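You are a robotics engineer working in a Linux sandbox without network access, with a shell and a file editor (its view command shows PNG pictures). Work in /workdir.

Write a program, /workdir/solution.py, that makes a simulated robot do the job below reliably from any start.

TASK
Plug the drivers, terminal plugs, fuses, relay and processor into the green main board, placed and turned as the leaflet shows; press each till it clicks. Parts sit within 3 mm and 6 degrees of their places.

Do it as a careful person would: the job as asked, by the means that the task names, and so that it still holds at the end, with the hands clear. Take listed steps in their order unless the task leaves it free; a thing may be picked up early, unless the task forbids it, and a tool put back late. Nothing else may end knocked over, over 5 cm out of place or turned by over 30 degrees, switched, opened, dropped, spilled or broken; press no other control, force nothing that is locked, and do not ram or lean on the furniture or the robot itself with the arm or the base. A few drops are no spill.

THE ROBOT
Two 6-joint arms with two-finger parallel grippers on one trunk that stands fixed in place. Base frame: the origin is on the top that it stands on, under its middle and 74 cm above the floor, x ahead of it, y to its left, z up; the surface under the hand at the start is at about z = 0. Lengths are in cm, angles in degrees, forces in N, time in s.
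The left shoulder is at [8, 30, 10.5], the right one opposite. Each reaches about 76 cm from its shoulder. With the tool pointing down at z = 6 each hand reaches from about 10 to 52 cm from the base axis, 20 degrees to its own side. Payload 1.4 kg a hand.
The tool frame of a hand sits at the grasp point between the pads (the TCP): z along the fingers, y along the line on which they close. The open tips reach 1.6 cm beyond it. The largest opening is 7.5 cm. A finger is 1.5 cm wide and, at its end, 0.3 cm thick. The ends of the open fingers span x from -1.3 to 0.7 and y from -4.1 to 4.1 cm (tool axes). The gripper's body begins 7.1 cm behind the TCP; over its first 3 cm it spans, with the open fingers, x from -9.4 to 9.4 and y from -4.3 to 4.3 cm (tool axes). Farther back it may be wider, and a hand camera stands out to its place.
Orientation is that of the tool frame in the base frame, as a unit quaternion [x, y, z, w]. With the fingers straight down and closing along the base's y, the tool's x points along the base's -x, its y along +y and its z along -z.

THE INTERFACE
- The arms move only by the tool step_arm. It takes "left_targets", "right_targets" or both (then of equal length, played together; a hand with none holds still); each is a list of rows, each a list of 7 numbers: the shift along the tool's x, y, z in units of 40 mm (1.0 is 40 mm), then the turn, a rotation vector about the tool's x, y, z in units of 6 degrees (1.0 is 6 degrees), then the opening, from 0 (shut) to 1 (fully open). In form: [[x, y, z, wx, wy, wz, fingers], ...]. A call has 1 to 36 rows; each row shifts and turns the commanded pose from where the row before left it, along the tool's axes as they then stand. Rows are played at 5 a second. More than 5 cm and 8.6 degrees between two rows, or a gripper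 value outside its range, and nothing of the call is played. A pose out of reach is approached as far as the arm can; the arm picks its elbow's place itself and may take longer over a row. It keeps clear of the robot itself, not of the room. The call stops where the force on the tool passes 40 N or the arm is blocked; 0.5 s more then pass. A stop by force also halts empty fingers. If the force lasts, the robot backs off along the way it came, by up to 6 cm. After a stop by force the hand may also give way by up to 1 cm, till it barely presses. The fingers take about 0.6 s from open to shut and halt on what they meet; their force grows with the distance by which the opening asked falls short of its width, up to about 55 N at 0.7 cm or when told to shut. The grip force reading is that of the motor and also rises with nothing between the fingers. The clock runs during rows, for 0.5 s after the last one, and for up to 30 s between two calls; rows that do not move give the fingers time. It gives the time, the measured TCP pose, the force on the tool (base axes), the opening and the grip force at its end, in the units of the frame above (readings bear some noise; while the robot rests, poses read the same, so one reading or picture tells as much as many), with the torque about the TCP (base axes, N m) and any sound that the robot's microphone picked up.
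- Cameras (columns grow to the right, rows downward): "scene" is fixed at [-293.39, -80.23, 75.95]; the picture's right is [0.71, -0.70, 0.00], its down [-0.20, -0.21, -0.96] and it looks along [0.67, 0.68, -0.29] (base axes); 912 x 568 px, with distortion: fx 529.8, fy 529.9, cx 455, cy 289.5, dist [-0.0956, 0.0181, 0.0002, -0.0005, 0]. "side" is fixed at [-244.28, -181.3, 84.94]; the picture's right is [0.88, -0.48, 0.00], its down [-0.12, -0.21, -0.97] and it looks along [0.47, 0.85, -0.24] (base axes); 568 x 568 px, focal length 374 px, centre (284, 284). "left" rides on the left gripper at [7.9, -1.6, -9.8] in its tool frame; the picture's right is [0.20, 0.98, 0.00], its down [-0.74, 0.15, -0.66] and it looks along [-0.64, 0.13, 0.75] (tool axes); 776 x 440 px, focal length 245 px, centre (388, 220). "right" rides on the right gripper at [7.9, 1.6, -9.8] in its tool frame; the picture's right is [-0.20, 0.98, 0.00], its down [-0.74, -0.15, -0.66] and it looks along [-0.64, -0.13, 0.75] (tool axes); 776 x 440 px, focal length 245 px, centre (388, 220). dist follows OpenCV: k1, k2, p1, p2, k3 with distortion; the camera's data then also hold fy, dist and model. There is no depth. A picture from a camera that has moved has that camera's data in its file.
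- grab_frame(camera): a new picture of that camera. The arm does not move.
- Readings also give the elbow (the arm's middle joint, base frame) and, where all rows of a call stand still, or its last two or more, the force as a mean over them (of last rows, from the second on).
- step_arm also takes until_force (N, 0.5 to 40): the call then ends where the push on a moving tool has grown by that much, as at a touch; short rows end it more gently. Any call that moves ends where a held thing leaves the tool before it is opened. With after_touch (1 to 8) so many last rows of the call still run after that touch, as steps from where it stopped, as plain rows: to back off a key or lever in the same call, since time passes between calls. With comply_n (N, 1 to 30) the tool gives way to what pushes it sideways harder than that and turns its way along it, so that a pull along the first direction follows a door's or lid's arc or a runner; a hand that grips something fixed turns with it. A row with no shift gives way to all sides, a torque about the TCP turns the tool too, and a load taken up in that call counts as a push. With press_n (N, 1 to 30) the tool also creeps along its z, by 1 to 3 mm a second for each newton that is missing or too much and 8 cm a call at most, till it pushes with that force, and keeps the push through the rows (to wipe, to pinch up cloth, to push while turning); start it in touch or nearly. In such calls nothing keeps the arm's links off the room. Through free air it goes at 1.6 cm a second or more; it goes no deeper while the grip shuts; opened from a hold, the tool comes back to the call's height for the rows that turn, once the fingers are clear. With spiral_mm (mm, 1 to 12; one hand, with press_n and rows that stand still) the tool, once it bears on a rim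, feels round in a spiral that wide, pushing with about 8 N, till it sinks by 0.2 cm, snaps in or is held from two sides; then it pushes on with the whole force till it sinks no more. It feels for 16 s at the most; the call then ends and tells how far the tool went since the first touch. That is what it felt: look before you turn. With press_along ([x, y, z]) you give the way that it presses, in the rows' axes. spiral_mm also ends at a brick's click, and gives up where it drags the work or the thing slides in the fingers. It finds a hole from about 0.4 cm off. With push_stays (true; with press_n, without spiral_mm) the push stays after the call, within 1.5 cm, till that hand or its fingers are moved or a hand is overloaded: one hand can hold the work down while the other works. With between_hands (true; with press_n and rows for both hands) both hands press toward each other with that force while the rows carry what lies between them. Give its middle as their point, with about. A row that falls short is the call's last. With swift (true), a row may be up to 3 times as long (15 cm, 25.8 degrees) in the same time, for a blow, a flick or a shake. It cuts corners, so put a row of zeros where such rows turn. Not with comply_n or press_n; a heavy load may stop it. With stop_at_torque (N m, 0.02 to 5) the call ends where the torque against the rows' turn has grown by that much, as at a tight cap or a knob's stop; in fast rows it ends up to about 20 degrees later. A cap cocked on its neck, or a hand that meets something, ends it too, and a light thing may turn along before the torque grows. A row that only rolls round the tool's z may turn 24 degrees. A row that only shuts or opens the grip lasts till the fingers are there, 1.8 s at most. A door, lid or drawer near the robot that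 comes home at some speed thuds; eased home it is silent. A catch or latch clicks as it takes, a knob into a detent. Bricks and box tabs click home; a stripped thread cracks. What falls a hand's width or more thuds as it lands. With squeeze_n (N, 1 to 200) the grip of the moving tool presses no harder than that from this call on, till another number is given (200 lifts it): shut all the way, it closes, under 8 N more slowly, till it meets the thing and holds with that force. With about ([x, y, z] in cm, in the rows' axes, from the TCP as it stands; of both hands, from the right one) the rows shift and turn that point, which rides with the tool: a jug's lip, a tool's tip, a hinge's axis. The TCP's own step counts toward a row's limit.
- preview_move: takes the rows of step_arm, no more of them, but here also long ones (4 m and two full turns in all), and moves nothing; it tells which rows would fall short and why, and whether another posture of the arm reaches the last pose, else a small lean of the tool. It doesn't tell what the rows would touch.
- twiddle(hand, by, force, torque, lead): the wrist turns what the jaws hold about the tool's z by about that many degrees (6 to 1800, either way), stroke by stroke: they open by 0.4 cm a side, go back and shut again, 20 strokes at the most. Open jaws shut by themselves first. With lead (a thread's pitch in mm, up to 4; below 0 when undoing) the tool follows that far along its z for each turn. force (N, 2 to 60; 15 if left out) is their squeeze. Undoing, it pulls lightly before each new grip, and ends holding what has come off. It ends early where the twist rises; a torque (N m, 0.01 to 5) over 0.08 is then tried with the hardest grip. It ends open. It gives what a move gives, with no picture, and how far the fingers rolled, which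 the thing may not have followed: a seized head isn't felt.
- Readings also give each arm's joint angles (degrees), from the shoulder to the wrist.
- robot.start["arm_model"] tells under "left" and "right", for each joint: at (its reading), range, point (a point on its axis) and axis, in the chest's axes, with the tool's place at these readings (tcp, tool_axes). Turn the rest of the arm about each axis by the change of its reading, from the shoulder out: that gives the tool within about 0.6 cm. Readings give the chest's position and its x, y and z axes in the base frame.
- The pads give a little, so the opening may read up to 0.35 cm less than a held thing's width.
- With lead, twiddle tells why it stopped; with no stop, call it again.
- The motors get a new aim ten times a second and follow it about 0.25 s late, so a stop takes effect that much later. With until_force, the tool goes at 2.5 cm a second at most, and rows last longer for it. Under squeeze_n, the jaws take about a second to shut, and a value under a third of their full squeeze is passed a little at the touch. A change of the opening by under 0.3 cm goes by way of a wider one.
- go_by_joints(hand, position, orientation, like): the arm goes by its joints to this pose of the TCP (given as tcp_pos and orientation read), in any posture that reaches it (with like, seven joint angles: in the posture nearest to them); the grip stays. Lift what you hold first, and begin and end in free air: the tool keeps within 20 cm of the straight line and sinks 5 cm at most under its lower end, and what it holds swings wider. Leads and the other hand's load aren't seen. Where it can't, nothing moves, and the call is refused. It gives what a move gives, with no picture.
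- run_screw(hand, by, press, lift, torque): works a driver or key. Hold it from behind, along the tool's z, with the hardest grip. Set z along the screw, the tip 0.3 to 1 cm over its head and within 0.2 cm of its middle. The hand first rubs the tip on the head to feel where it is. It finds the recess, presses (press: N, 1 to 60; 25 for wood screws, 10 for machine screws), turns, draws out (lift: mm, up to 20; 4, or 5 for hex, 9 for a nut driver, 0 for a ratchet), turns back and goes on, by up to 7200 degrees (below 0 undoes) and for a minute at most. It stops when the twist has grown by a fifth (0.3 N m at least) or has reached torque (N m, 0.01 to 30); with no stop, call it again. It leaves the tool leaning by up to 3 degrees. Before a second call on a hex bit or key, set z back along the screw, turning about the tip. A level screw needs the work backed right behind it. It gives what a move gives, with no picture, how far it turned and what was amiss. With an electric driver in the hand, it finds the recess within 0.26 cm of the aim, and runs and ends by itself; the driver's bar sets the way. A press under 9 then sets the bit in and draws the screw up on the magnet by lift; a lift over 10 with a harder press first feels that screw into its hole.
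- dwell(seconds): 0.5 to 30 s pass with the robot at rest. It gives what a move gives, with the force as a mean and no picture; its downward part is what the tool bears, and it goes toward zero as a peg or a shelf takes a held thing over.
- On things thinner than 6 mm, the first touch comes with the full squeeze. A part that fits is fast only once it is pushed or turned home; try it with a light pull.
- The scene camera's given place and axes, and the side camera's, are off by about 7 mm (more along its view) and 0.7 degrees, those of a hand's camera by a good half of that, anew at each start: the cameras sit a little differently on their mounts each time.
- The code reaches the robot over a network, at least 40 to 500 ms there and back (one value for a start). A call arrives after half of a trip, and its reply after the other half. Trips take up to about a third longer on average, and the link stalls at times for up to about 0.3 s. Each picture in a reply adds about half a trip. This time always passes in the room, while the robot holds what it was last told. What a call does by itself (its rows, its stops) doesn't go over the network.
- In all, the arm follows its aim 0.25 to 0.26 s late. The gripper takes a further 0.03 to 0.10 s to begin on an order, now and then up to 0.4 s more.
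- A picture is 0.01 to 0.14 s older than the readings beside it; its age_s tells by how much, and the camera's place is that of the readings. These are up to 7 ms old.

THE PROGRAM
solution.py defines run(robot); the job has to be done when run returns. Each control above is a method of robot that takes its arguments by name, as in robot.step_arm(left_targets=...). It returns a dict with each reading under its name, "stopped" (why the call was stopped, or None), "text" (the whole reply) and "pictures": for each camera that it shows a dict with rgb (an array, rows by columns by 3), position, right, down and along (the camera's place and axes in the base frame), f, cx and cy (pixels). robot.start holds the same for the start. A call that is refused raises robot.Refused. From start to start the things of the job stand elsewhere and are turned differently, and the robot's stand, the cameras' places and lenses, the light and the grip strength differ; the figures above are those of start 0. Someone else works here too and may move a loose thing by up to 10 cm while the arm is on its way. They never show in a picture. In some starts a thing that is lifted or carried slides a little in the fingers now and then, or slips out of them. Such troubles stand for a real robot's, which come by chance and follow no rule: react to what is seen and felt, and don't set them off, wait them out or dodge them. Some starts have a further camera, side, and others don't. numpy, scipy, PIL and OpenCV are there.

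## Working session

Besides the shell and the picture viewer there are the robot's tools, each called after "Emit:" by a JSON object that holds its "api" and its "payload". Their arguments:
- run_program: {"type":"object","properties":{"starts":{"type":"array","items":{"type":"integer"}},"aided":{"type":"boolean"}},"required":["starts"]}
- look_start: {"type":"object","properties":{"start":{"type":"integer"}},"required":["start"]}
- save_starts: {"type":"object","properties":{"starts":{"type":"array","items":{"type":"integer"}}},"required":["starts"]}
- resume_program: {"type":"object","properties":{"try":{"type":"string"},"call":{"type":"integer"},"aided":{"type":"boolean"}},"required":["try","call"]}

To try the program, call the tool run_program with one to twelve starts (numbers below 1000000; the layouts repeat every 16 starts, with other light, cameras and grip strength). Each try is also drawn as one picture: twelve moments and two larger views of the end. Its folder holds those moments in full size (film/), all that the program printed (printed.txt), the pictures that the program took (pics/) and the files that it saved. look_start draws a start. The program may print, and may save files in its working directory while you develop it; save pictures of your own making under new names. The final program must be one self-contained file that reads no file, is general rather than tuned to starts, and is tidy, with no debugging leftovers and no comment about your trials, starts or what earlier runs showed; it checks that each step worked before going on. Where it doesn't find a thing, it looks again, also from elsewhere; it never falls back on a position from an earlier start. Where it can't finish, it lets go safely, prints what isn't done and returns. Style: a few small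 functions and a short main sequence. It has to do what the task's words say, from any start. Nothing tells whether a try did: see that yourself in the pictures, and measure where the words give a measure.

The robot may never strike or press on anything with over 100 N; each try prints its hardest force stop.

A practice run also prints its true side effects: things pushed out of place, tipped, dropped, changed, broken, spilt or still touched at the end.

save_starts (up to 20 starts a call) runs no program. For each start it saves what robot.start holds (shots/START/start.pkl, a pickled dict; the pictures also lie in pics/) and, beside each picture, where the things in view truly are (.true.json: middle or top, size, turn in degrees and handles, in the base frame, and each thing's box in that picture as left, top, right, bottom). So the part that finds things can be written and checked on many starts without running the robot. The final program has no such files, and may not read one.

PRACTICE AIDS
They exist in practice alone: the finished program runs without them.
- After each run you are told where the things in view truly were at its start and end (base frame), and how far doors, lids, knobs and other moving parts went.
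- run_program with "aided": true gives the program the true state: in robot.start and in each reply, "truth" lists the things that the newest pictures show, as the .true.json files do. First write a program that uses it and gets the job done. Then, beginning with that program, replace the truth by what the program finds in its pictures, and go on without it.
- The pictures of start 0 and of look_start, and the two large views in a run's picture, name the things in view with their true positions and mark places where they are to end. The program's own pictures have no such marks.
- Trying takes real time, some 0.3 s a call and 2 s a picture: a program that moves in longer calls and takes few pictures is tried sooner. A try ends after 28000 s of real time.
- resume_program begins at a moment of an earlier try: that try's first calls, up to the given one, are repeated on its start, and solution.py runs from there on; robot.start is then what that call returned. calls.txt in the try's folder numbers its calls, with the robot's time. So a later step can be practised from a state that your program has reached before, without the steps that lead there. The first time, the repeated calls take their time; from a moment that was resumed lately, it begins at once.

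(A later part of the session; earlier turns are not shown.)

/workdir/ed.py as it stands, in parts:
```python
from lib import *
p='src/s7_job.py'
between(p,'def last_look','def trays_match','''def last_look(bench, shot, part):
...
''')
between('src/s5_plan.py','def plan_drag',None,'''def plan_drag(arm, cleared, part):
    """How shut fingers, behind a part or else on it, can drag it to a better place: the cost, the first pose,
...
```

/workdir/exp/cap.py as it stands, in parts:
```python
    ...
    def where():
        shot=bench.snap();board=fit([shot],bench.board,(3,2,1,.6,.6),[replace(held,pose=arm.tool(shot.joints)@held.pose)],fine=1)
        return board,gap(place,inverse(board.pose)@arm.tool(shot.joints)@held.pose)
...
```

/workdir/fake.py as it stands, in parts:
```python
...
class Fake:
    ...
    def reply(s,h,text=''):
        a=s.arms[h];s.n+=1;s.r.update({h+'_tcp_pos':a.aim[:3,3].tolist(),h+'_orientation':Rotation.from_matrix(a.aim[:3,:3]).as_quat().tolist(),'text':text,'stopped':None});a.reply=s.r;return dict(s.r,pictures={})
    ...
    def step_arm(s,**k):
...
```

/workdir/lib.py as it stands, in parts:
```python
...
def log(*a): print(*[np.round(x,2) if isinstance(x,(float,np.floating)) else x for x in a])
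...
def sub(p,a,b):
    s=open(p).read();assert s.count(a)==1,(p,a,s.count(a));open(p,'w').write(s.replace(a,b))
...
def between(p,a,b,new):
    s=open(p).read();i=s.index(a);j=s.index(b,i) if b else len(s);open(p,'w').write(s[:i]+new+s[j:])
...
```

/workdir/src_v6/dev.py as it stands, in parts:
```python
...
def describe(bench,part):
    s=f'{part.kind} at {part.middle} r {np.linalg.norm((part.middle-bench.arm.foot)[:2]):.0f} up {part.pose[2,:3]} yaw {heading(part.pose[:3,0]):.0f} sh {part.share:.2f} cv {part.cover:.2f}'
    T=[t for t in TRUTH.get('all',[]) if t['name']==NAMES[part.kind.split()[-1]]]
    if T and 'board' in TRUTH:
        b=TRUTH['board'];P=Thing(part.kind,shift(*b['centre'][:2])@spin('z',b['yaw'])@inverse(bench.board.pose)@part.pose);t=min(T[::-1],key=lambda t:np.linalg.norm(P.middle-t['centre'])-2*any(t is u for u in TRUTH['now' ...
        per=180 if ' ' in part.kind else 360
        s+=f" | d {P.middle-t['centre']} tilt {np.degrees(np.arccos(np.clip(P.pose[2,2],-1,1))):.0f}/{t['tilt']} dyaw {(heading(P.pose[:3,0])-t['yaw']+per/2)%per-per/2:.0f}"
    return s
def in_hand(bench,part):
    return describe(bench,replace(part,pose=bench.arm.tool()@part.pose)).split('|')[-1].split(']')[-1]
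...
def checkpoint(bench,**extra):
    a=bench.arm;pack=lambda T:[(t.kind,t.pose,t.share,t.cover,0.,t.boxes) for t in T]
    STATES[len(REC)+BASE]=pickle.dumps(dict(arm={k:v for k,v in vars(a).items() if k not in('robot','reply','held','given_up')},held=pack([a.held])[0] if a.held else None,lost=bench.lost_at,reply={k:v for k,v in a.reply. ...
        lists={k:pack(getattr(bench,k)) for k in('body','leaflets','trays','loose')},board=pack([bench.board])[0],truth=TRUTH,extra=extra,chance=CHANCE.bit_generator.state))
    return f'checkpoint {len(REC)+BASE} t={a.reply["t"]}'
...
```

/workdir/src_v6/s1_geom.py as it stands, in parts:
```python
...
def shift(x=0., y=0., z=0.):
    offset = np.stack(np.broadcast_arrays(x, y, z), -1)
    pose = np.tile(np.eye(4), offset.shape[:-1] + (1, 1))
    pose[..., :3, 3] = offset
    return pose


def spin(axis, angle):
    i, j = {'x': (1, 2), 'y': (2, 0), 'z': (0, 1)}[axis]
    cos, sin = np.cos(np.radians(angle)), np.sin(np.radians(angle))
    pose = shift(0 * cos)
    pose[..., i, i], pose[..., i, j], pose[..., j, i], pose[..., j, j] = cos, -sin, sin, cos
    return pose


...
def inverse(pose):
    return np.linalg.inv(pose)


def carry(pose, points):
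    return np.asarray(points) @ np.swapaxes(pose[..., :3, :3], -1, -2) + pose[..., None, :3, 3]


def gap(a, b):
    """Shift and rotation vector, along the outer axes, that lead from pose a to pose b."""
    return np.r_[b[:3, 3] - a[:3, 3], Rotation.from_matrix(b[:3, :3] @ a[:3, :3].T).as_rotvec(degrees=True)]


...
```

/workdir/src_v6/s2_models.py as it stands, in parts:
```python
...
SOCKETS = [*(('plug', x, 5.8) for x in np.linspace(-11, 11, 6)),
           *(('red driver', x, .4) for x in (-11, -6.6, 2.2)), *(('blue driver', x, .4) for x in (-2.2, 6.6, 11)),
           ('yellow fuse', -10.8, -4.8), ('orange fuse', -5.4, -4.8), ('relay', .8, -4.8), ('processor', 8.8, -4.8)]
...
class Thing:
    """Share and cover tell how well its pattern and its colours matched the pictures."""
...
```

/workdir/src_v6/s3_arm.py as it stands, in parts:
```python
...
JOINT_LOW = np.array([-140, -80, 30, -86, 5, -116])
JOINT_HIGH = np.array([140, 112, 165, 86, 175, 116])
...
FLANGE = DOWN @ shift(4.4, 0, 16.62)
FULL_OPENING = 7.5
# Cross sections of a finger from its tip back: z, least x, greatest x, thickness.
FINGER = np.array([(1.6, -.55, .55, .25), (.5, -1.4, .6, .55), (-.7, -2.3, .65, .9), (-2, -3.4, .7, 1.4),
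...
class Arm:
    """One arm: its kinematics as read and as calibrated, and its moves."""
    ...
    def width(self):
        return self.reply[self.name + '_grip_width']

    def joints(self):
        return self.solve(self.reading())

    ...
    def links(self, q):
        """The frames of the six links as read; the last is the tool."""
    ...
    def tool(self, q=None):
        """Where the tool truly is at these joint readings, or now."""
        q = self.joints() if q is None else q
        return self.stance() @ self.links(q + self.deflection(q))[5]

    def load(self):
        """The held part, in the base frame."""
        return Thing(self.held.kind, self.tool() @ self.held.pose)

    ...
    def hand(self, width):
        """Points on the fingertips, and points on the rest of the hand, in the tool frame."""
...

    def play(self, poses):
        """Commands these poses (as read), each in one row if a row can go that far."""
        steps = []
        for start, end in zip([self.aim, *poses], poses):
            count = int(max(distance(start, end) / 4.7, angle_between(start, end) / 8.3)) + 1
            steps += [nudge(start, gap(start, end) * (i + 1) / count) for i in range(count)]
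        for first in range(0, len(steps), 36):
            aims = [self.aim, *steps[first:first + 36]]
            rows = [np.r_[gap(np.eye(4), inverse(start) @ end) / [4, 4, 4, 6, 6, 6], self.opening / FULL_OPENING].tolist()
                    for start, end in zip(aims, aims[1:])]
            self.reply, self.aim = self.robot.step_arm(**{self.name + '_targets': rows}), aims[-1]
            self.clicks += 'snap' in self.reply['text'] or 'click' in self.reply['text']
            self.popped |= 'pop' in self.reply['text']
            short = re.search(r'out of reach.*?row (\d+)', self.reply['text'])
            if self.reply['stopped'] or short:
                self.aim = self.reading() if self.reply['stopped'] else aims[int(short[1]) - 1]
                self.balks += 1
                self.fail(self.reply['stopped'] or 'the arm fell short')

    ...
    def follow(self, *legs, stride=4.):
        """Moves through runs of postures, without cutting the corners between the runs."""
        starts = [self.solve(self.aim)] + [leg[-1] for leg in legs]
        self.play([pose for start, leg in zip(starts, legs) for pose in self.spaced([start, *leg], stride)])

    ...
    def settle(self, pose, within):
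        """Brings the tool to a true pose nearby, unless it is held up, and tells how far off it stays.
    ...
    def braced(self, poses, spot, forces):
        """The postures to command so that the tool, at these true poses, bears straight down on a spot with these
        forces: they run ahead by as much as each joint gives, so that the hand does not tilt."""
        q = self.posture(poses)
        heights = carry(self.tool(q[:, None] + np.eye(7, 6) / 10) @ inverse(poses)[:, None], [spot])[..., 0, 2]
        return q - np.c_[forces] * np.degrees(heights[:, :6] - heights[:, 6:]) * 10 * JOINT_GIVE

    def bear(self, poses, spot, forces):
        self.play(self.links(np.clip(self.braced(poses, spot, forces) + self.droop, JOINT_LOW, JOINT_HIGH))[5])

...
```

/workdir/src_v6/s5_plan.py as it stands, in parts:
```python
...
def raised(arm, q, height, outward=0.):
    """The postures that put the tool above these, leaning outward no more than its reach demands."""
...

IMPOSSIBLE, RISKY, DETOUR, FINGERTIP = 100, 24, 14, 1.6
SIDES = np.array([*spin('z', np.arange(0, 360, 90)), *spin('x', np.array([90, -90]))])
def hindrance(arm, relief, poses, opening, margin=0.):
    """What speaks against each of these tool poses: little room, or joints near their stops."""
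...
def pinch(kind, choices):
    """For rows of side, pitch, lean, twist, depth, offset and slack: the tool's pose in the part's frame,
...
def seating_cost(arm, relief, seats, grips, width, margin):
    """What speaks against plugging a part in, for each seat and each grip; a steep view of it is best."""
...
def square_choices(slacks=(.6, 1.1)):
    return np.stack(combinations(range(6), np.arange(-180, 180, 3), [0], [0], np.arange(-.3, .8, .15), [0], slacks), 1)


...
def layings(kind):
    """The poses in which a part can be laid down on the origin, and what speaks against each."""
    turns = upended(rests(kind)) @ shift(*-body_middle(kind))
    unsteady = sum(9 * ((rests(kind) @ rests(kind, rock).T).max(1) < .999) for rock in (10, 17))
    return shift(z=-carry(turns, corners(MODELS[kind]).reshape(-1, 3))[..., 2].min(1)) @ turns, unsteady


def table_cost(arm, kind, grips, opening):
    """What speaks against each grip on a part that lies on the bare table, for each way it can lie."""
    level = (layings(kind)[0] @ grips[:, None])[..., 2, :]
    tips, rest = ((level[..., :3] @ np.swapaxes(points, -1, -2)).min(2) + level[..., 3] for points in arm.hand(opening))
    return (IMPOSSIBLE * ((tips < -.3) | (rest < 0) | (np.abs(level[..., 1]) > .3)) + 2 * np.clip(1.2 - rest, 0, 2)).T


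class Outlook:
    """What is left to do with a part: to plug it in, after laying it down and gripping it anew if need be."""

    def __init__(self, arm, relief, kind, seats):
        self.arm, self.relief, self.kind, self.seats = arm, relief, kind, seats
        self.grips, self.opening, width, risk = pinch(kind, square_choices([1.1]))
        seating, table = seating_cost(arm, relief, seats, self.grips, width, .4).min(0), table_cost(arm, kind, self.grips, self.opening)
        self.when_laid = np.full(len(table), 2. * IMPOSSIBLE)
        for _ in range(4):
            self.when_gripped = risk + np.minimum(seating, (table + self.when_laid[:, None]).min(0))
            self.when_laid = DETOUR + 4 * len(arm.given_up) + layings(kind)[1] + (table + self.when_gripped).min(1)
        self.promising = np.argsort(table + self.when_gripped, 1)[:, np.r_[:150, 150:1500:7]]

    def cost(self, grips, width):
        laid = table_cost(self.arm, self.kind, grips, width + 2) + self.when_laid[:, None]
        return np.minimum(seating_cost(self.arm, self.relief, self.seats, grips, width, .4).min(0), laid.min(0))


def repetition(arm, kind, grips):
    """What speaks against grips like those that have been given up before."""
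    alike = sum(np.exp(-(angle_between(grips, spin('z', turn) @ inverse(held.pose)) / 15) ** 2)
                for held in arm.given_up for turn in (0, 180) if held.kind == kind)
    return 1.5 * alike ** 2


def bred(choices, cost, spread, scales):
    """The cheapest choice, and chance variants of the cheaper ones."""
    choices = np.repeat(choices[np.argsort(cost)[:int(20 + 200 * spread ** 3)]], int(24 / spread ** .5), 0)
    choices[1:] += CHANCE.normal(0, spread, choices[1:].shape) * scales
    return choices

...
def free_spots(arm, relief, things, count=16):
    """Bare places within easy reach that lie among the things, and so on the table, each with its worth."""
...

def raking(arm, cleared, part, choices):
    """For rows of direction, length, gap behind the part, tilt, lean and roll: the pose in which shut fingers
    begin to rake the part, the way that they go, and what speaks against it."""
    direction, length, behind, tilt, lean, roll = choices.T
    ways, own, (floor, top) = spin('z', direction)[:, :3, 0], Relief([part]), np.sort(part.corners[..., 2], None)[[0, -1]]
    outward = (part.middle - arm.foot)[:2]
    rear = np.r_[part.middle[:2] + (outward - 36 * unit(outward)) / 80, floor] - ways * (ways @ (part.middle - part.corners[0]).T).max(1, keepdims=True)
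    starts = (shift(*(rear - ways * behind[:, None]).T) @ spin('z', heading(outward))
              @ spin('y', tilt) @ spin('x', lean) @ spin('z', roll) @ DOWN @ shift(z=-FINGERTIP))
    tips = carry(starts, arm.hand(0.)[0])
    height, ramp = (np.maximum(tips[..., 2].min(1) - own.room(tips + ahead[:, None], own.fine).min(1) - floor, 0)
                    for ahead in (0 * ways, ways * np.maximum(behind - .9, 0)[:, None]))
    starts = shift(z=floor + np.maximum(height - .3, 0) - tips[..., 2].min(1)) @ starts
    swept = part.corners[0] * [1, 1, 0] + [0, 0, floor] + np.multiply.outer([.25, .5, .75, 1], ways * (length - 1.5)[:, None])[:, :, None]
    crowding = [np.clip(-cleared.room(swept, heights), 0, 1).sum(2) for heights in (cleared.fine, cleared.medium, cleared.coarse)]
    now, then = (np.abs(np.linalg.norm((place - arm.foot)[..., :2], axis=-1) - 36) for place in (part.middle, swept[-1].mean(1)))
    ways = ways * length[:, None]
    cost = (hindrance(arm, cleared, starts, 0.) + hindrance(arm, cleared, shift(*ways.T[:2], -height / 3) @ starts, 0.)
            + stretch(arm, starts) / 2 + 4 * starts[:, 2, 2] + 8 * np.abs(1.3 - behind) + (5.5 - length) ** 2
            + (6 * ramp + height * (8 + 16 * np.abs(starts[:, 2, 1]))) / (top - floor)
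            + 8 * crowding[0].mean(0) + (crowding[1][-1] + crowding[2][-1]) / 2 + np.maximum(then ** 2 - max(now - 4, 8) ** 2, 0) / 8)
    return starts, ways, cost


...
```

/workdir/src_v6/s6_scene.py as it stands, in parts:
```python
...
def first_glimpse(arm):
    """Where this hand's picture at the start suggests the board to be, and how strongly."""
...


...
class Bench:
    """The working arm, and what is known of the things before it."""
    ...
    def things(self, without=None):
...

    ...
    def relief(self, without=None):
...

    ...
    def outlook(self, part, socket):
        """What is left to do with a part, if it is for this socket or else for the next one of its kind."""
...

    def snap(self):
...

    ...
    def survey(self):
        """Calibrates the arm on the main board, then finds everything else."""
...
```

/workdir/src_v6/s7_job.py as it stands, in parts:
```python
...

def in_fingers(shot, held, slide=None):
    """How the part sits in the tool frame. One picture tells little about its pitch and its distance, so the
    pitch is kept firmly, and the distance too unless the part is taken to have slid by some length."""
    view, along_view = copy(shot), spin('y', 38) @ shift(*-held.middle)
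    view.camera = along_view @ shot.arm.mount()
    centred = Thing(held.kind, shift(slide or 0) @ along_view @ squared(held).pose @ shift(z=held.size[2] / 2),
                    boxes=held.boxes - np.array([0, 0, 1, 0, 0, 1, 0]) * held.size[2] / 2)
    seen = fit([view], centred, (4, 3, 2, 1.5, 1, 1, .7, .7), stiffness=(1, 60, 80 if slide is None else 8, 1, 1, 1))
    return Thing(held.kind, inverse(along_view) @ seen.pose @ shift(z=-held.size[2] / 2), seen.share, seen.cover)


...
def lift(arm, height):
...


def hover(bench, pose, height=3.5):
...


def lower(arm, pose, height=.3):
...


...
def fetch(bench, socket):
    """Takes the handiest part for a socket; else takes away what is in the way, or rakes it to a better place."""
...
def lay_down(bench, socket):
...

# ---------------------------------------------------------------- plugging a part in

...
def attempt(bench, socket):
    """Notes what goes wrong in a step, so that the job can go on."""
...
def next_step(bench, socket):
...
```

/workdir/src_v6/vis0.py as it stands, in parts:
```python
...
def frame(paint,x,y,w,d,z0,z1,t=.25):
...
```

```bash
cd /workdir && export OMP_NUM_THREADS=1 && cat > /tmp/e.py <<'E'
from lib import *
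sub('src/s3_arm.py',"""    def play(self, poses):
        \"\"\"Commands these poses (as read), each in one row if a row can go that far.\"\"\"""","""    def play(self, poses, squeeze=FULL_SQUEEZE):
        \"\"\"Commands these poses (as read), each in one row if a row can go that far.\"\"\"""")
sub('src/s3_arm.py',"self.robot.step_arm(**{self.name + '_targets': rows}), aims[-1]","self.robot.step_arm(**{self.name + '_targets': rows}, squeeze_n=squeeze), aims[-1]")
sub('src/s3_arm.py',"FULL_OPENING = 7.5\n","FULL_OPENING, FULL_SQUEEZE = 7.5, 200\n")
sub('src/s3_arm.py',"""    def bear(self, poses, spot, forces):
        self.play(self.links(np.clip(self.braced(poses, spot, forces) + self.droop, JOINT_LOW, JOINT_HIGH))[5])""","""    def bear(self, poses, spot, forces, squeeze=FULL_SQUEEZE):
        self.play(self.links(np.clip(self.braced(poses, spot, forces) + self.droop, JOINT_LOW, JOINT_HIGH))[5], squeeze)""")
between('src/s5_plan.py','class Outlook','def repetition','''class Outlook:
    """What is left to do with a part: to plug it in, if need be after swivelling it in the fingers, or laying
    it down and gripping it anew."""

    def __init__(self, arm, relief, kind, seats):
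        self.arm, self.relief, self.kind, self.seats = arm, relief, kind, seats
        self.grips, self.opening, width, risk = pinch(kind, square_choices([1.1]))
        seating, table = seating_cost(arm, relief, seats, self.grips, width, .4).min(0), table_cost(arm, kind, self.grips, self.opening)
        self.when_swivelled = SWIVEL + seating.reshape(len(SIDES), -1).min(1)
        seating = np.minimum(seating, self.by_swivelling(self.grips, width))
        self.when_laid = np.full(len(table), 2. * IMPOSSIBLE)
        for _ in range(4):
            self.when_gripped = risk + np.minimum(seating, (table + self.when_laid[:, None]).min(0))
            self.when_laid = DETOUR + 4 * len(arm.given_up) + layings(kind)[1] + (table + self.when_gripped).min(1)
        self.promising = np.argsort(table + self.when_gripped, 1)[:, np.r_[:150, 150:1500:7]]

    def by_swivelling(self, grips, width):
        room = carry(grips, np.concatenate(self.arm.hand(width), -2))[..., 2].min(1)
        square = grips[:, :3, 1] @ SIDES[:, :3, 1].T > .995
        return np.where(square, self.when_swivelled, 3 * IMPOSSIBLE).min(1) + 10 * np.maximum(.8 - room, 0) + 3 * IMPOSSIBLE * (room < 0)

    def by_laying(self, grips, width):
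        return (table_cost(self.arm, self.kind, grips, width + 2) + self.when_laid[:, None]).min(0)

    def cost(self, grips, width):
        at_once = seating_cost(self.arm, self.relief, self.seats, grips, width, .4).min(0)
        return np.min([at_once, self.by_swivelling(grips, width), self.by_laying(grips, width)], 0)


''')
sub('src/s5_plan.py',"IMPOSSIBLE, RISKY, DETOUR, FINGERTIP = 100, 24, 14, 1.6","IMPOSSIBLE, RISKY, DETOUR, SWIVEL, FINGERTIP = 100, 24, 14, 32, 1.6")
sub('src/s5_plan.py','''def raking(arm''','''def swivels(angles):
    """Turns of the tool about the line between its pads."""
    return shift(z=FINGERTIP - .3) @ spin('y', angles) @ shift(z=.3 - FINGERTIP)


def plan_swivel(arm, spots, outlook):
    """The tool's pose with the held part standing on its tongue, and the angle that then leads to a good grip."""
    angles, grip = np.arange(-80, 81, 5), inverse(arm.held.pose)
    seating = seating_cost(arm, outlook.relief, outlook.seats, grip @ swivels(angles), arm.width(), .1).min(0)
    angle = angles[np.argmin(3 * seating + np.minimum(maximum_filter(seating, 5), 40) + np.abs(angles) / 5)]
    spots, worth = zip(*spots)
    poses = np.vstack([shift(*spot) @ spin('z', np.arange(0, 360, 15)) for spot in spots]) @ grip
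    cost = sum(hindrance(arm, outlook.relief, shift(z=.3) @ poses @ swivels(share * angle), arm.width()) for share in (0, .5, 1))
    log('swivel', angle, seating.round(), cost.min())
    return poses[np.argmin(cost - np.repeat(worth, len(poses) // len(spots)))], angle


def raking(arm''')
sub('src/s7_job.py','''def in_fingers(shot, held, slide=None):
    """How the part sits in the tool frame. One picture tells little about its pitch and its distance, so the
    pitch is kept firmly, and the distance too unless the part is taken to have slid by some length."""''','''def in_fingers(shot, held, slide=None, swivelled=False):
    """How the part sits in the tool frame. One picture tells little about its pitch and its distance, so the
    pitch is kept firmly unless the part has swivelled, and the distance unless it has slid by some length."""''')
sub('src/s7_job.py',"stiffness=(1, 60, 80 if slide is None else 8, 1, 1, 1))","stiffness=(1, 60, 80 if slide is None else 8, 1, .002 if swivelled else 1, 1))")
sub('src/s7_job.py','''# ---------------------------------------------------------------- plugging a part in''','''def swivel(bench, outlook):
    """Stands the held part on its tongue and, squeezing lightly, tilts the hand while the part stays upright."""
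    arm, held = bench.arm, bench.arm.held
    start, angle = plan_swivel(arm, free_spots(arm, bench.relief(), bench.things()), outlook)
    hover(bench, start)
    lower(arm, start, .5)
    arm.settle(shift(z=.1) @ start, .2)
    angles = np.clip(np.linspace(-.2, 1.1, 22), 0, 1) * angle
    log('before', bench.snap() and in_hand(bench, held), describe(bench, arm.load()))
    arm.bear(shift(z=-.15) @ start @ swivels(angles), (start @ held.pose)[:3, 3], np.full(len(angles), X[1]), squeeze=X[0])
    log('swivelled', gap(start @ swivels(angle), arm.tool()), arm.reply[arm.name + '_ft_force'], arm.reply[arm.name + '_finger_force'], arm.width())
    arm.grip(0)
    log('after', bench.snap() and describe(bench, Thing(held.kind, start @ held.pose)), arm.reply[arm.name + '_finger_force'])
    lift(arm, 5)
    shot = bench.snap()
    arm.held = max((in_fingers(shot, Thing(held.kind, swivels(-share * angle) @ held.pose), slide, True)
                    for share, slide in product((0, .4, .7, 1, 1.3), (-.3, 0, .3))), key=merit)
    log('seen', gap(swivels(-angle) @ held.pose, arm.held.pose), describe(bench, replace(arm.held, pose=arm.load().pose)))


# ---------------------------------------------------------------- plugging a part in''')
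E
python3 - < /tmp/e.py
cat > exp/swivel.py <<'E'
LIMIT=1500
SWIVEL=-20
def run(robot):
    global X
    idle, arm = sorted((Arm(robot, name) for name in ('left', 'right')), key=lambda arm: first_glimpse(arm)[1])
    with suppress(Setback):
        idle.follow(raised(idle, idle.joints()[None], 0, min(0, 21 - np.linalg.norm((idle.aim[:3, 3] - idle.foot)[:2]))))
    bench = Bench(arm, idle);bench.survey()
    k=int(abs(robot.start['left_tcp_pos'][0])*100+abs(robot.start['right_tcp_pos'][1])*100)%3
    for socket,X in zip(SOCKETS[12:14],[[(6,2),(15,4)],[(8,4),(200,6)],[(4,1.5),(10,3)]][k]):
        log('PARAMS',X)
        for _ in range(4):
            with attempt(bench,socket):
                log(checkpoint(bench),socket)
                if not arm.held: fetch(bench,socket)
                if arm.held:
                    o=bench.outlook(arm.held,socket);g=inverse(arm.held.pose)[None];log('costs',o.by_swivelling(g,arm.width()),o.by_laying(g,np.array([arm.width()])))
                    if arm.held.kind!=socket[0] or o.by_swivelling(g,arm.width())[0]>90: lay_down(bench,socket);continue
                    log(checkpoint(bench),socket);swivel(bench,o);break
        for _ in range(2):
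            if socket in bench.empty:
                with attempt(bench,socket): next_step(bench,socket)
E
./build.py exp/swivel.py && timeout 575 python3 fake.py 036_4 2>&1 | tail -3 | cut -c1-300; ./lg.py 000_0 0 2000 '+swivel|SETBACK|costs|seen|Error|File' | cut -c1-300
```

```text
1900 lines
real 135 s, cpu 134 s
48 costs [385] [-.59]
65 costs [-16] [3.93]
swivel -20 [161 163 161 151 32 20 8 1 1 1 1 0 0 1 1 3 117 267 234 255 308 300 300 300 300 300 300 300 300 300 300 300 300] .71
70 swivelled [-.12 -.75 -1.58 -2.97 .25 .06] [-.4, -.2, .0] .1 2.85
74 seen [-.64 .01 -.31 0 -19 0] yellow fuse at [35 -2.04 4.81] r 41 up [-.03 -.38 .92] yaw 30 sh .99 cv .41
91 costs [-16] [7.9]
108 costs [366] [11]
125 costs [-16] [15]
swivel -20 [7 4 4 3 2 2 2 1 1 1 1 0 0 1 1 3 11 8 7 128 177 300 300 300 300 300 300 300 300 300 300 300 300] .76
130 swivelled [-1.33 .58 -1.76 1.1 4.71 -.2] [-.4, -.2, .0] .1 2.85
134 seen [-.64 .07 -.32 .07 -19 .07] orange fuse at [27 -49 4.63] r 29 up [-.04 -.41 .91] yaw -75 sh .99 cv .41
```

Emit:
{"api": "run_program", "payload": {"starts": [54,4,9,10,36,1], "aided": true}}

```text
start 54: the program ran to its end; ended at 451 s after 150 calls; force stops 0; side effects: none; picture: runs/042_start54/film.png
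truly, at the start (base frame, cm): green main board middle [25.7, -31.0, 1.4], turned -90.0 degrees; motor driver middle [42.8, -30.7, 1.2], turned 78.0 degrees; motor driver middle [11.5, -17.1, 1.2], turned -126.0 degrees; motor driver middle [19.7, -7.3, 2.1], turned 160.0 degrees; motor driver middle [36.0, -3.5, 2.1], turned -138.0 degrees; motor driver middle [37.4, -14.6, 1.3], turned -1.0 degrees; motor driver middle [44.5, -6.6, 1.2], turned 143.0 degrees; terminal plug middle [44.8, -63.3, 1.3], turned -62.0 degrees; terminal plug middle [39.6, -63.1, 2.3], turned -33.0 degrees; terminal plug middle [38.3, -44.9, 1.3], turned -118.0 degrees; terminal plug middle [46.0, -51.4, 0.7], turned 92.0 degrees; terminal plug middle [38.5, -33.4, 1.3], turned -68.0 degrees; plug-in fuse middle [43.6, -18.6, 0.4], turned -143.0 degrees; plug-in fuse middle [13.0, 1.7, 0.4], turned -87.0 degrees; power relay middle [23.2, -47.5, 2.0], turned 78.0 degrees; processor module middle [23.1, -67.5, 1.0], turned -82.0 degrees
truly, at the end (base frame, cm): green main board middle [25.7, -31.0, 1.4], turned -90.0 degrees; motor driver middle [42.8, -30.7, 1.2], turned 78.0 degrees; motor driver middle [11.5, -17.1, 1.2], turned -126.0 degrees; motor driver middle [19.7, -7.3, 2.1], turned 160.0 degrees; motor driver middle [36.0, -3.5, 2.1], turned -138.0 degrees; motor driver middle [37.4, -14.6, 1.3], turned -1.0 degrees; motor driver middle [44.5, -6.6, 1.2], turned 143.0 degrees; terminal plug middle [44.8, -63.3, 1.3], turned -62.0 degrees; terminal plug middle [39.6, -63.1, 2.3], turned -33.0 degrees; terminal plug middle [38.3, -44.9, 1.3], turned -118.0 degrees; terminal plug middle [46.0, -51.4, 0.7], turned 92.0 degrees; terminal plug middle [38.5, -33.4, 1.3], turned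 -68.0 degrees; plug-in fuse middle [14.3, 11.4, 0.4], turned 0.0 degrees; plug-in fuse middle [5.8, -4.8, 0.4], turned -88.0 degrees; power relay middle [23.2, -47.5, 2.0], turned 78.0 degrees; processor module middle [23.1, -67.5, 1.0], turned -82.0 degrees
real 586 s, cpu 173 s

start 4: the program ran to its end; ended at 349 s after 145 calls; force stops 0; side effects: none; picture: runs/042_start4/film.png
truly, at the start (base frame, cm): green main board middle [33.0, -32.0, 1.4], turned -45.0 degrees; motor driver middle [45.1, -22.2, 1.2], turned -143.0 degrees; motor driver middle [31.7, -13.9, 1.2], turned 48.0 degrees; motor driver middle [16.7, -0.2, 1.7], turned -163.0 degrees; motor driver middle [20.8, -37.9, 1.2], turned -17.0 degrees; motor driver middle [24.4, 3.0, 1.2], turned -167.0 degrees; motor driver middle [11.6, -7.8, 2.2], turned 85.0 degrees; terminal plug middle [47.6, -62.8, 0.7], turned -75.0 degrees; terminal plug middle [59.0, -36.2, 2.3], turned 46.0 degrees; terminal plug middle [38.2, -52.8, 1.3], turned 30.0 degrees; terminal plug middle [47.2, -50.1, 2.3], turned -131.0 degrees; terminal plug middle [59.5, -55.6, 0.7], turned -127.0 degrees; plug-in fuse middle [38.8, -18.0, 0.4], turned 77.0 degrees; plug-in fuse middle [16.8, -11.4, 1.4], turned -120.0 degrees; power relay middle [67.3, -36.9, 1.4], turned 143.0 degrees; processor module middle [64.3, -55.0, 1.0], turned -149.0 degrees
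truly, at the end (base frame, cm): green main board middle [33.0, -32.0, 1.4], turned -45.0 degrees; motor driver middle [45.1, -22.2, 1.2], turned -143.0 degrees; motor driver middle [31.7, -13.9, 1.2], turned 48.0 degrees; motor driver middle [16.7, -0.2, 1.7], turned -163.0 degrees; motor driver middle [20.8, -37.9, 1.2], turned -17.0 degrees; motor driver middle [24.4, 3.0, 1.2], turned -167.0 degrees; motor driver middle [11.6, -7.8, 2.2], turned 85.0 degrees; terminal plug middle [47.6, -62.8, 0.7], turned -75.0 degrees; terminal plug middle [59.0, -36.2, 2.3], turned 46.0 degrees; terminal plug middle [48.2, -54.0, 2.3], turned 129.0 degrees; terminal plug middle [38.2, -52.8, 1.3], turned 30.0 degrees; terminal plug middle [47.2, -50.1, 2.3], turned -131.0 degrees; terminal plug middle [59.5, -55.6, 0.7], turned -127.0 degrees; plug-in fuse middle [22.0, -27.8, 3.4], turned -45.0 degrees; plug-in fuse middle [25.8, -31.6, 3.4], turned -45.0 degrees; power relay middle [67.3, -36.9, 1.4], turned 143.0 degrees
real 519 s, cpu 142 s

start 9: the program ran to its end; ended at 447 s after 191 calls; force stops 0; side effects: controller fuse high is still touched; picture: runs/042_start9/film.png
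truly, at the start (base frame, cm): green main board middle [25.7, -31.0, 1.4], turned -90.0 degrees; motor driver middle [29.1, -12.1, 2.2], turned 74.0 degrees; motor driver middle [25.2, -6.1, 2.2], turned -171.0 degrees; motor driver middle [42.5, -9.6, 1.8], turned 117.0 degrees; motor driver middle [45.5, -0.9, 1.2], turned 167.0 degrees; motor driver middle [13.4, -11.0, 1.2], turned 39.0 degrees; terminal plug middle [45.6, -47.1, 1.3], turned 65.0 degrees; terminal plug middle [37.8, -41.8, 1.3], turned -1.0 degrees; terminal plug middle [47.2, -63.9, 1.3], turned 72.0 degrees; terminal plug middle [30.4, -47.5, 0.7], turned -170.0 degrees; terminal plug middle [36.5, -49.9, 2.3], turned 57.0 degrees; terminal plug middle [44.6, -36.3, 1.3], turned -45.0 degrees; plug-in fuse middle [41.6, -27.7, 0.4], turned 144.0 degrees; plug-in fuse middle [35.9, -6.6, 1.4], turned -171.0 degrees; power relay middle [13.9, -59.0, 1.6], turned 82.0 degrees; processor module middle [24.1, -68.1, 1.0], turned -70.0 degrees
truly, at the end (base frame, cm): green main board middle [25.7, -31.0, 1.4], turned -90.0 degrees; motor driver middle [29.2, -12.1, 2.2], turned 74.0 degrees; motor driver middle [43.3, -9.9, 1.7], turned 115.0 degrees; motor driver middle [45.5, -0.9, 1.2], turned 167.0 degrees; motor driver middle [13.4, -11.0, 1.2], turned 39.0 degrees; terminal plug middle [45.6, -47.1, 1.3], turned 65.0 degrees; terminal plug middle [37.8, -41.8, 1.3], turned -1.0 degrees; terminal plug middle [47.2, -63.9, 1.3], turned 72.0 degrees; terminal plug middle [30.4, -47.5, 0.7], turned -170.0 degrees; terminal plug middle [36.5, -49.9, 2.3], turned 57.0 degrees; terminal plug middle [44.6, -36.3, 1.3], turned -45.0 degrees; plug-in fuse middle [32.9, 9.8, 5.1], turned -74.0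 degrees; power relay middle [13.9, -59.0, 1.6], turned 82.0 degrees; processor module middle [24.1, -68.1, 1.0], turned -70.0 degrees; drive unit parts board middle [29.3, -5.5, 1.0], turned -90.0 degrees
real 588 s, cpu 157 s

start 10: the program ran to its end; ended at 482 s after 158 calls; force stops 0; side effects: none; picture: runs/042_start10/film.png
truly, at the start (base frame, cm): green main board middle [32.6, 28.3, 1.4], turned -52.0 degrees; motor driver middle [48.9, 15.3, 1.2], turned 156.0 degrees; motor driver middle [71.9, 27.8, 1.2], turned 118.0 degrees; motor driver middle [54.7, 56.0, 1.2], turned 90.0 degrees; motor driver middle [53.1, 40.2, 2.2], turned -75.0 degrees; motor driver middle [50.6, 30.3, 1.1], turned -19.0 degrees; motor driver middle [49.1, 52.6, 1.2], turned 118.0 degrees; terminal plug middle [15.9, 9.7, 2.3], turned -32.0 degrees; terminal plug middle [30.1, 9.1, 1.3], turned -146.0 degrees; terminal plug middle [55.1, 13.4, 1.3], turned 128.0 degrees; terminal plug middle [11.7, -3.1, 1.3], turned -70.0 degrees; terminal plug middle [41.4, -1.6, 1.3], turned 1.0 degrees; terminal plug middle [47.2, 9.0, 1.3], turned 108.0 degrees; plug-in fuse middle [75.5, 30.2, 0.4], turned 16.0 degrees; plug-in fuse middle [63.4, 30.9, 1.4], turned 89.0 degrees; power relay middle [26.3, -4.1, 2.6], turned -1.0 degrees
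truly, at the end (base frame, cm): green main board middle [32.6, 28.3, 1.4], turned -52.0 degrees; motor driver middle [48.9, 15.3, 1.2], turned 156.0 degrees; motor driver middle [41.3, 47.5, 1.7], turned -150.0 degrees; motor driver middle [54.7, 56.0, 1.2], turned 90.0 degrees; motor driver middle [52.5, 39.8, 2.2], turned -78.0 degrees; motor driver middle [50.2, 30.0, 1.1], turned -17.0 degrees; motor driver middle [49.1, 52.6, 1.2], turned 118.0 degrees; terminal plug middle [15.9, 9.7, 2.3], turned -32.0 degrees; terminal plug middle [30.1, 9.1, 1.3], turned -146.0 degrees; terminal plug middle [55.1, 13.4, 1.3], turned 128.0 degrees; terminal plug middle [11.7, -3.1, 1.3], turned -70.0 degrees; terminal plug middle [41.4, -1.6, 1.3], turned 1.0 degrees; terminal plug middle [47.2, 9.0, 1.3], turned 108.0 degrees; plug-in fuse middle [77.6, 32.3, 0.4], turned 25.0 degrees; plug-in fuse middle [25.5, 29.5, 3.4], turned 128.0 degrees; power relay middle [26.3, -4.1, 2.6], turned -1.0 degrees
real 650 s, cpu 212 s

start 36: the program ran to its end; ended at 358 s after 141 calls; force stops 0; side effects: none; picture: runs/042_start36/film.png
truly, at the start (base frame, cm): green main board middle [33.0, -32.0, 1.4], turned -45.0 degrees; motor driver middle [45.1, -22.2, 1.2], turned -143.0 degrees; motor driver middle [31.7, -13.9, 1.2], turned 48.0 degrees; motor driver middle [20.8, -37.9, 1.2], turned -17.0 degrees; motor driver middle [11.6, -7.8, 2.2], turned 85.0 degrees; terminal plug middle [47.6, -62.8, 0.7], turned -75.0 degrees; terminal plug middle [59.0, -36.2, 2.3], turned 46.0 degrees; terminal plug middle [59.5, -55.6, 0.7], turned -127.0 degrees; power relay middle [67.3, -36.9, 1.4], turned 143.0 degrees; processor module middle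 [64.3, -55.0, 1.0], turned -149.0 degrees; drive unit parts board middle [53.5, -47.6, 1.0], turned -45.0 degrees; drive unit parts board middle [17.9, -11.1, 1.0], turned -46.0 degrees
truly, at the end (base frame, cm): green main board middle [33.0, -32.0, 1.4], turned -45.0 degrees; motor driver middle [45.1, -22.2, 1.2], turned -143.0 degrees; motor driver middle [31.7, -13.9, 1.2], turned 48.0 degrees; motor driver middle [16.7, -0.2, 1.7], turned -163.0 degrees; motor driver middle [20.8, -37.9, 1.2], turned -17.0 degrees; motor driver middle [24.4, 3.0, 1.2], turned -167.0 degrees; motor driver middle [11.6, -7.8, 2.2], turned 85.0 degrees; terminal plug middle [59.0, -36.2, 2.3], turned 46.0 degrees; terminal plug middle [59.5, -55.6, 0.7], turned -127.0 degrees; plug-in fuse middle [22.0, -27.8, 3.4], turned -45.0 degrees; plug-in fuse middle [25.8, -31.6, 3.4], turned -45.0 degrees; power relay middle [67.3, -36.9, 1.4], turned 143.0 degrees; processor module middle [64.3, -55.0, 1.0], turned -149.0 degrees; drive unit parts board middle [17.9, -11.1, 1.0], turned -46.0 degrees; drive unit leaflet middle [58.9, -11.1, 13.3], turned -39.0 degrees; drive unit parts board middle [53.5, -47.6, 1.0], turned -45.0 degrees
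truly, parts that move: brown mailer left inner wall turns from 90 (shut) to 0 (open) degrees: 0 at the start, 0 to 0 on the way, 0 at the end
real 501 s, cpu 131 s

start 1: the program ran to its end; ended at 483 s after 190 calls; force stops 0; side effects: none; picture: runs/042_start1/film.png
truly, at the start (base frame, cm): green main board middle [38.1, 23.1, 1.4], turned -138.0 degrees; motor driver middle [65.5, 46.3, 1.2], turned 133.0 degrees; motor driver middle [55.8, 44.3, 2.1], turned 74.0 degrees; motor driver middle [60.0, 54.7, 1.2], turned 166.0 degrees; motor driver middle [40.7, 45.5, 1.2], turned -129.0 degrees; motor driver middle [35.6, 40.1, 1.2], turned 134.0 degrees; motor driver middle [51.1, 53.2, 1.2], turned 14.0 degrees; terminal plug middle [10.5, 2.8, 1.3], turned 105.0 degrees; terminal plug middle [46.6, 8.0, 1.3], turned -44.0 degrees; terminal plug middle [37.3, -2.9, 1.3], turned -157.0 degrees; terminal plug middle [18.3, 21.8, 1.3], turned 97.0 degrees; terminal plug middle [32.6, -7.8, 1.3], turned 93.0 degrees; terminal plug middle [11.2, 11.7, 1.3], turned -148.0 degrees; plug-in fuse middle [64.4, 25.7, 1.1], turned 177.0 degrees; plug-in fuse middle [60.1, 24.7, 0.4], turned -31.0 degrees; power relay middle [40.1, 5.9, 1.6], turned -81.0 degrees
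truly, at the end (base frame, cm): green main board middle [38.1, 23.1, 1.4], turned -138.0 degrees; motor driver middle [65.5, 46.3, 1.2], turned 133.0 degrees; motor driver middle [55.8, 44.3, 2.1], turned 74.0 degrees; motor driver middle [60.0, 54.7, 1.2], turned 166.0 degrees; motor driver middle [40.7, 45.5, 1.2], turned -129.0 degrees; motor driver middle [35.6, 40.1, 1.2], turned 134.0 degrees; motor driver middle [51.1, 53.2, 1.2], turned 14.0 degrees; terminal plug middle [10.5, 2.8, 1.3], turned 105.0 degrees; terminal plug middle [46.6, 8.0, 1.3], turned -44.0 degrees; terminal plug middle [37.3, -2.9, 1.3], turned -157.0 degrees; terminal plug middle [18.3, 21.8, 1.3], turned 97.0 degrees; terminal plug middle [32.6, -7.8, 1.3], turned 93.0 degrees; terminal plug middle [11.2, 11.7, 1.3], turned -148.0 degrees; plug-in fuse middle [32.2, 46.0, 0.4], turned -90.0 degrees; plug-in fuse middle [38.8, 30.3, 3.4], turned -138.0 degrees; power relay middle [40.1, 5.9, 1.6], turned -81.0 degrees
real 592 s, cpu 156 s
```

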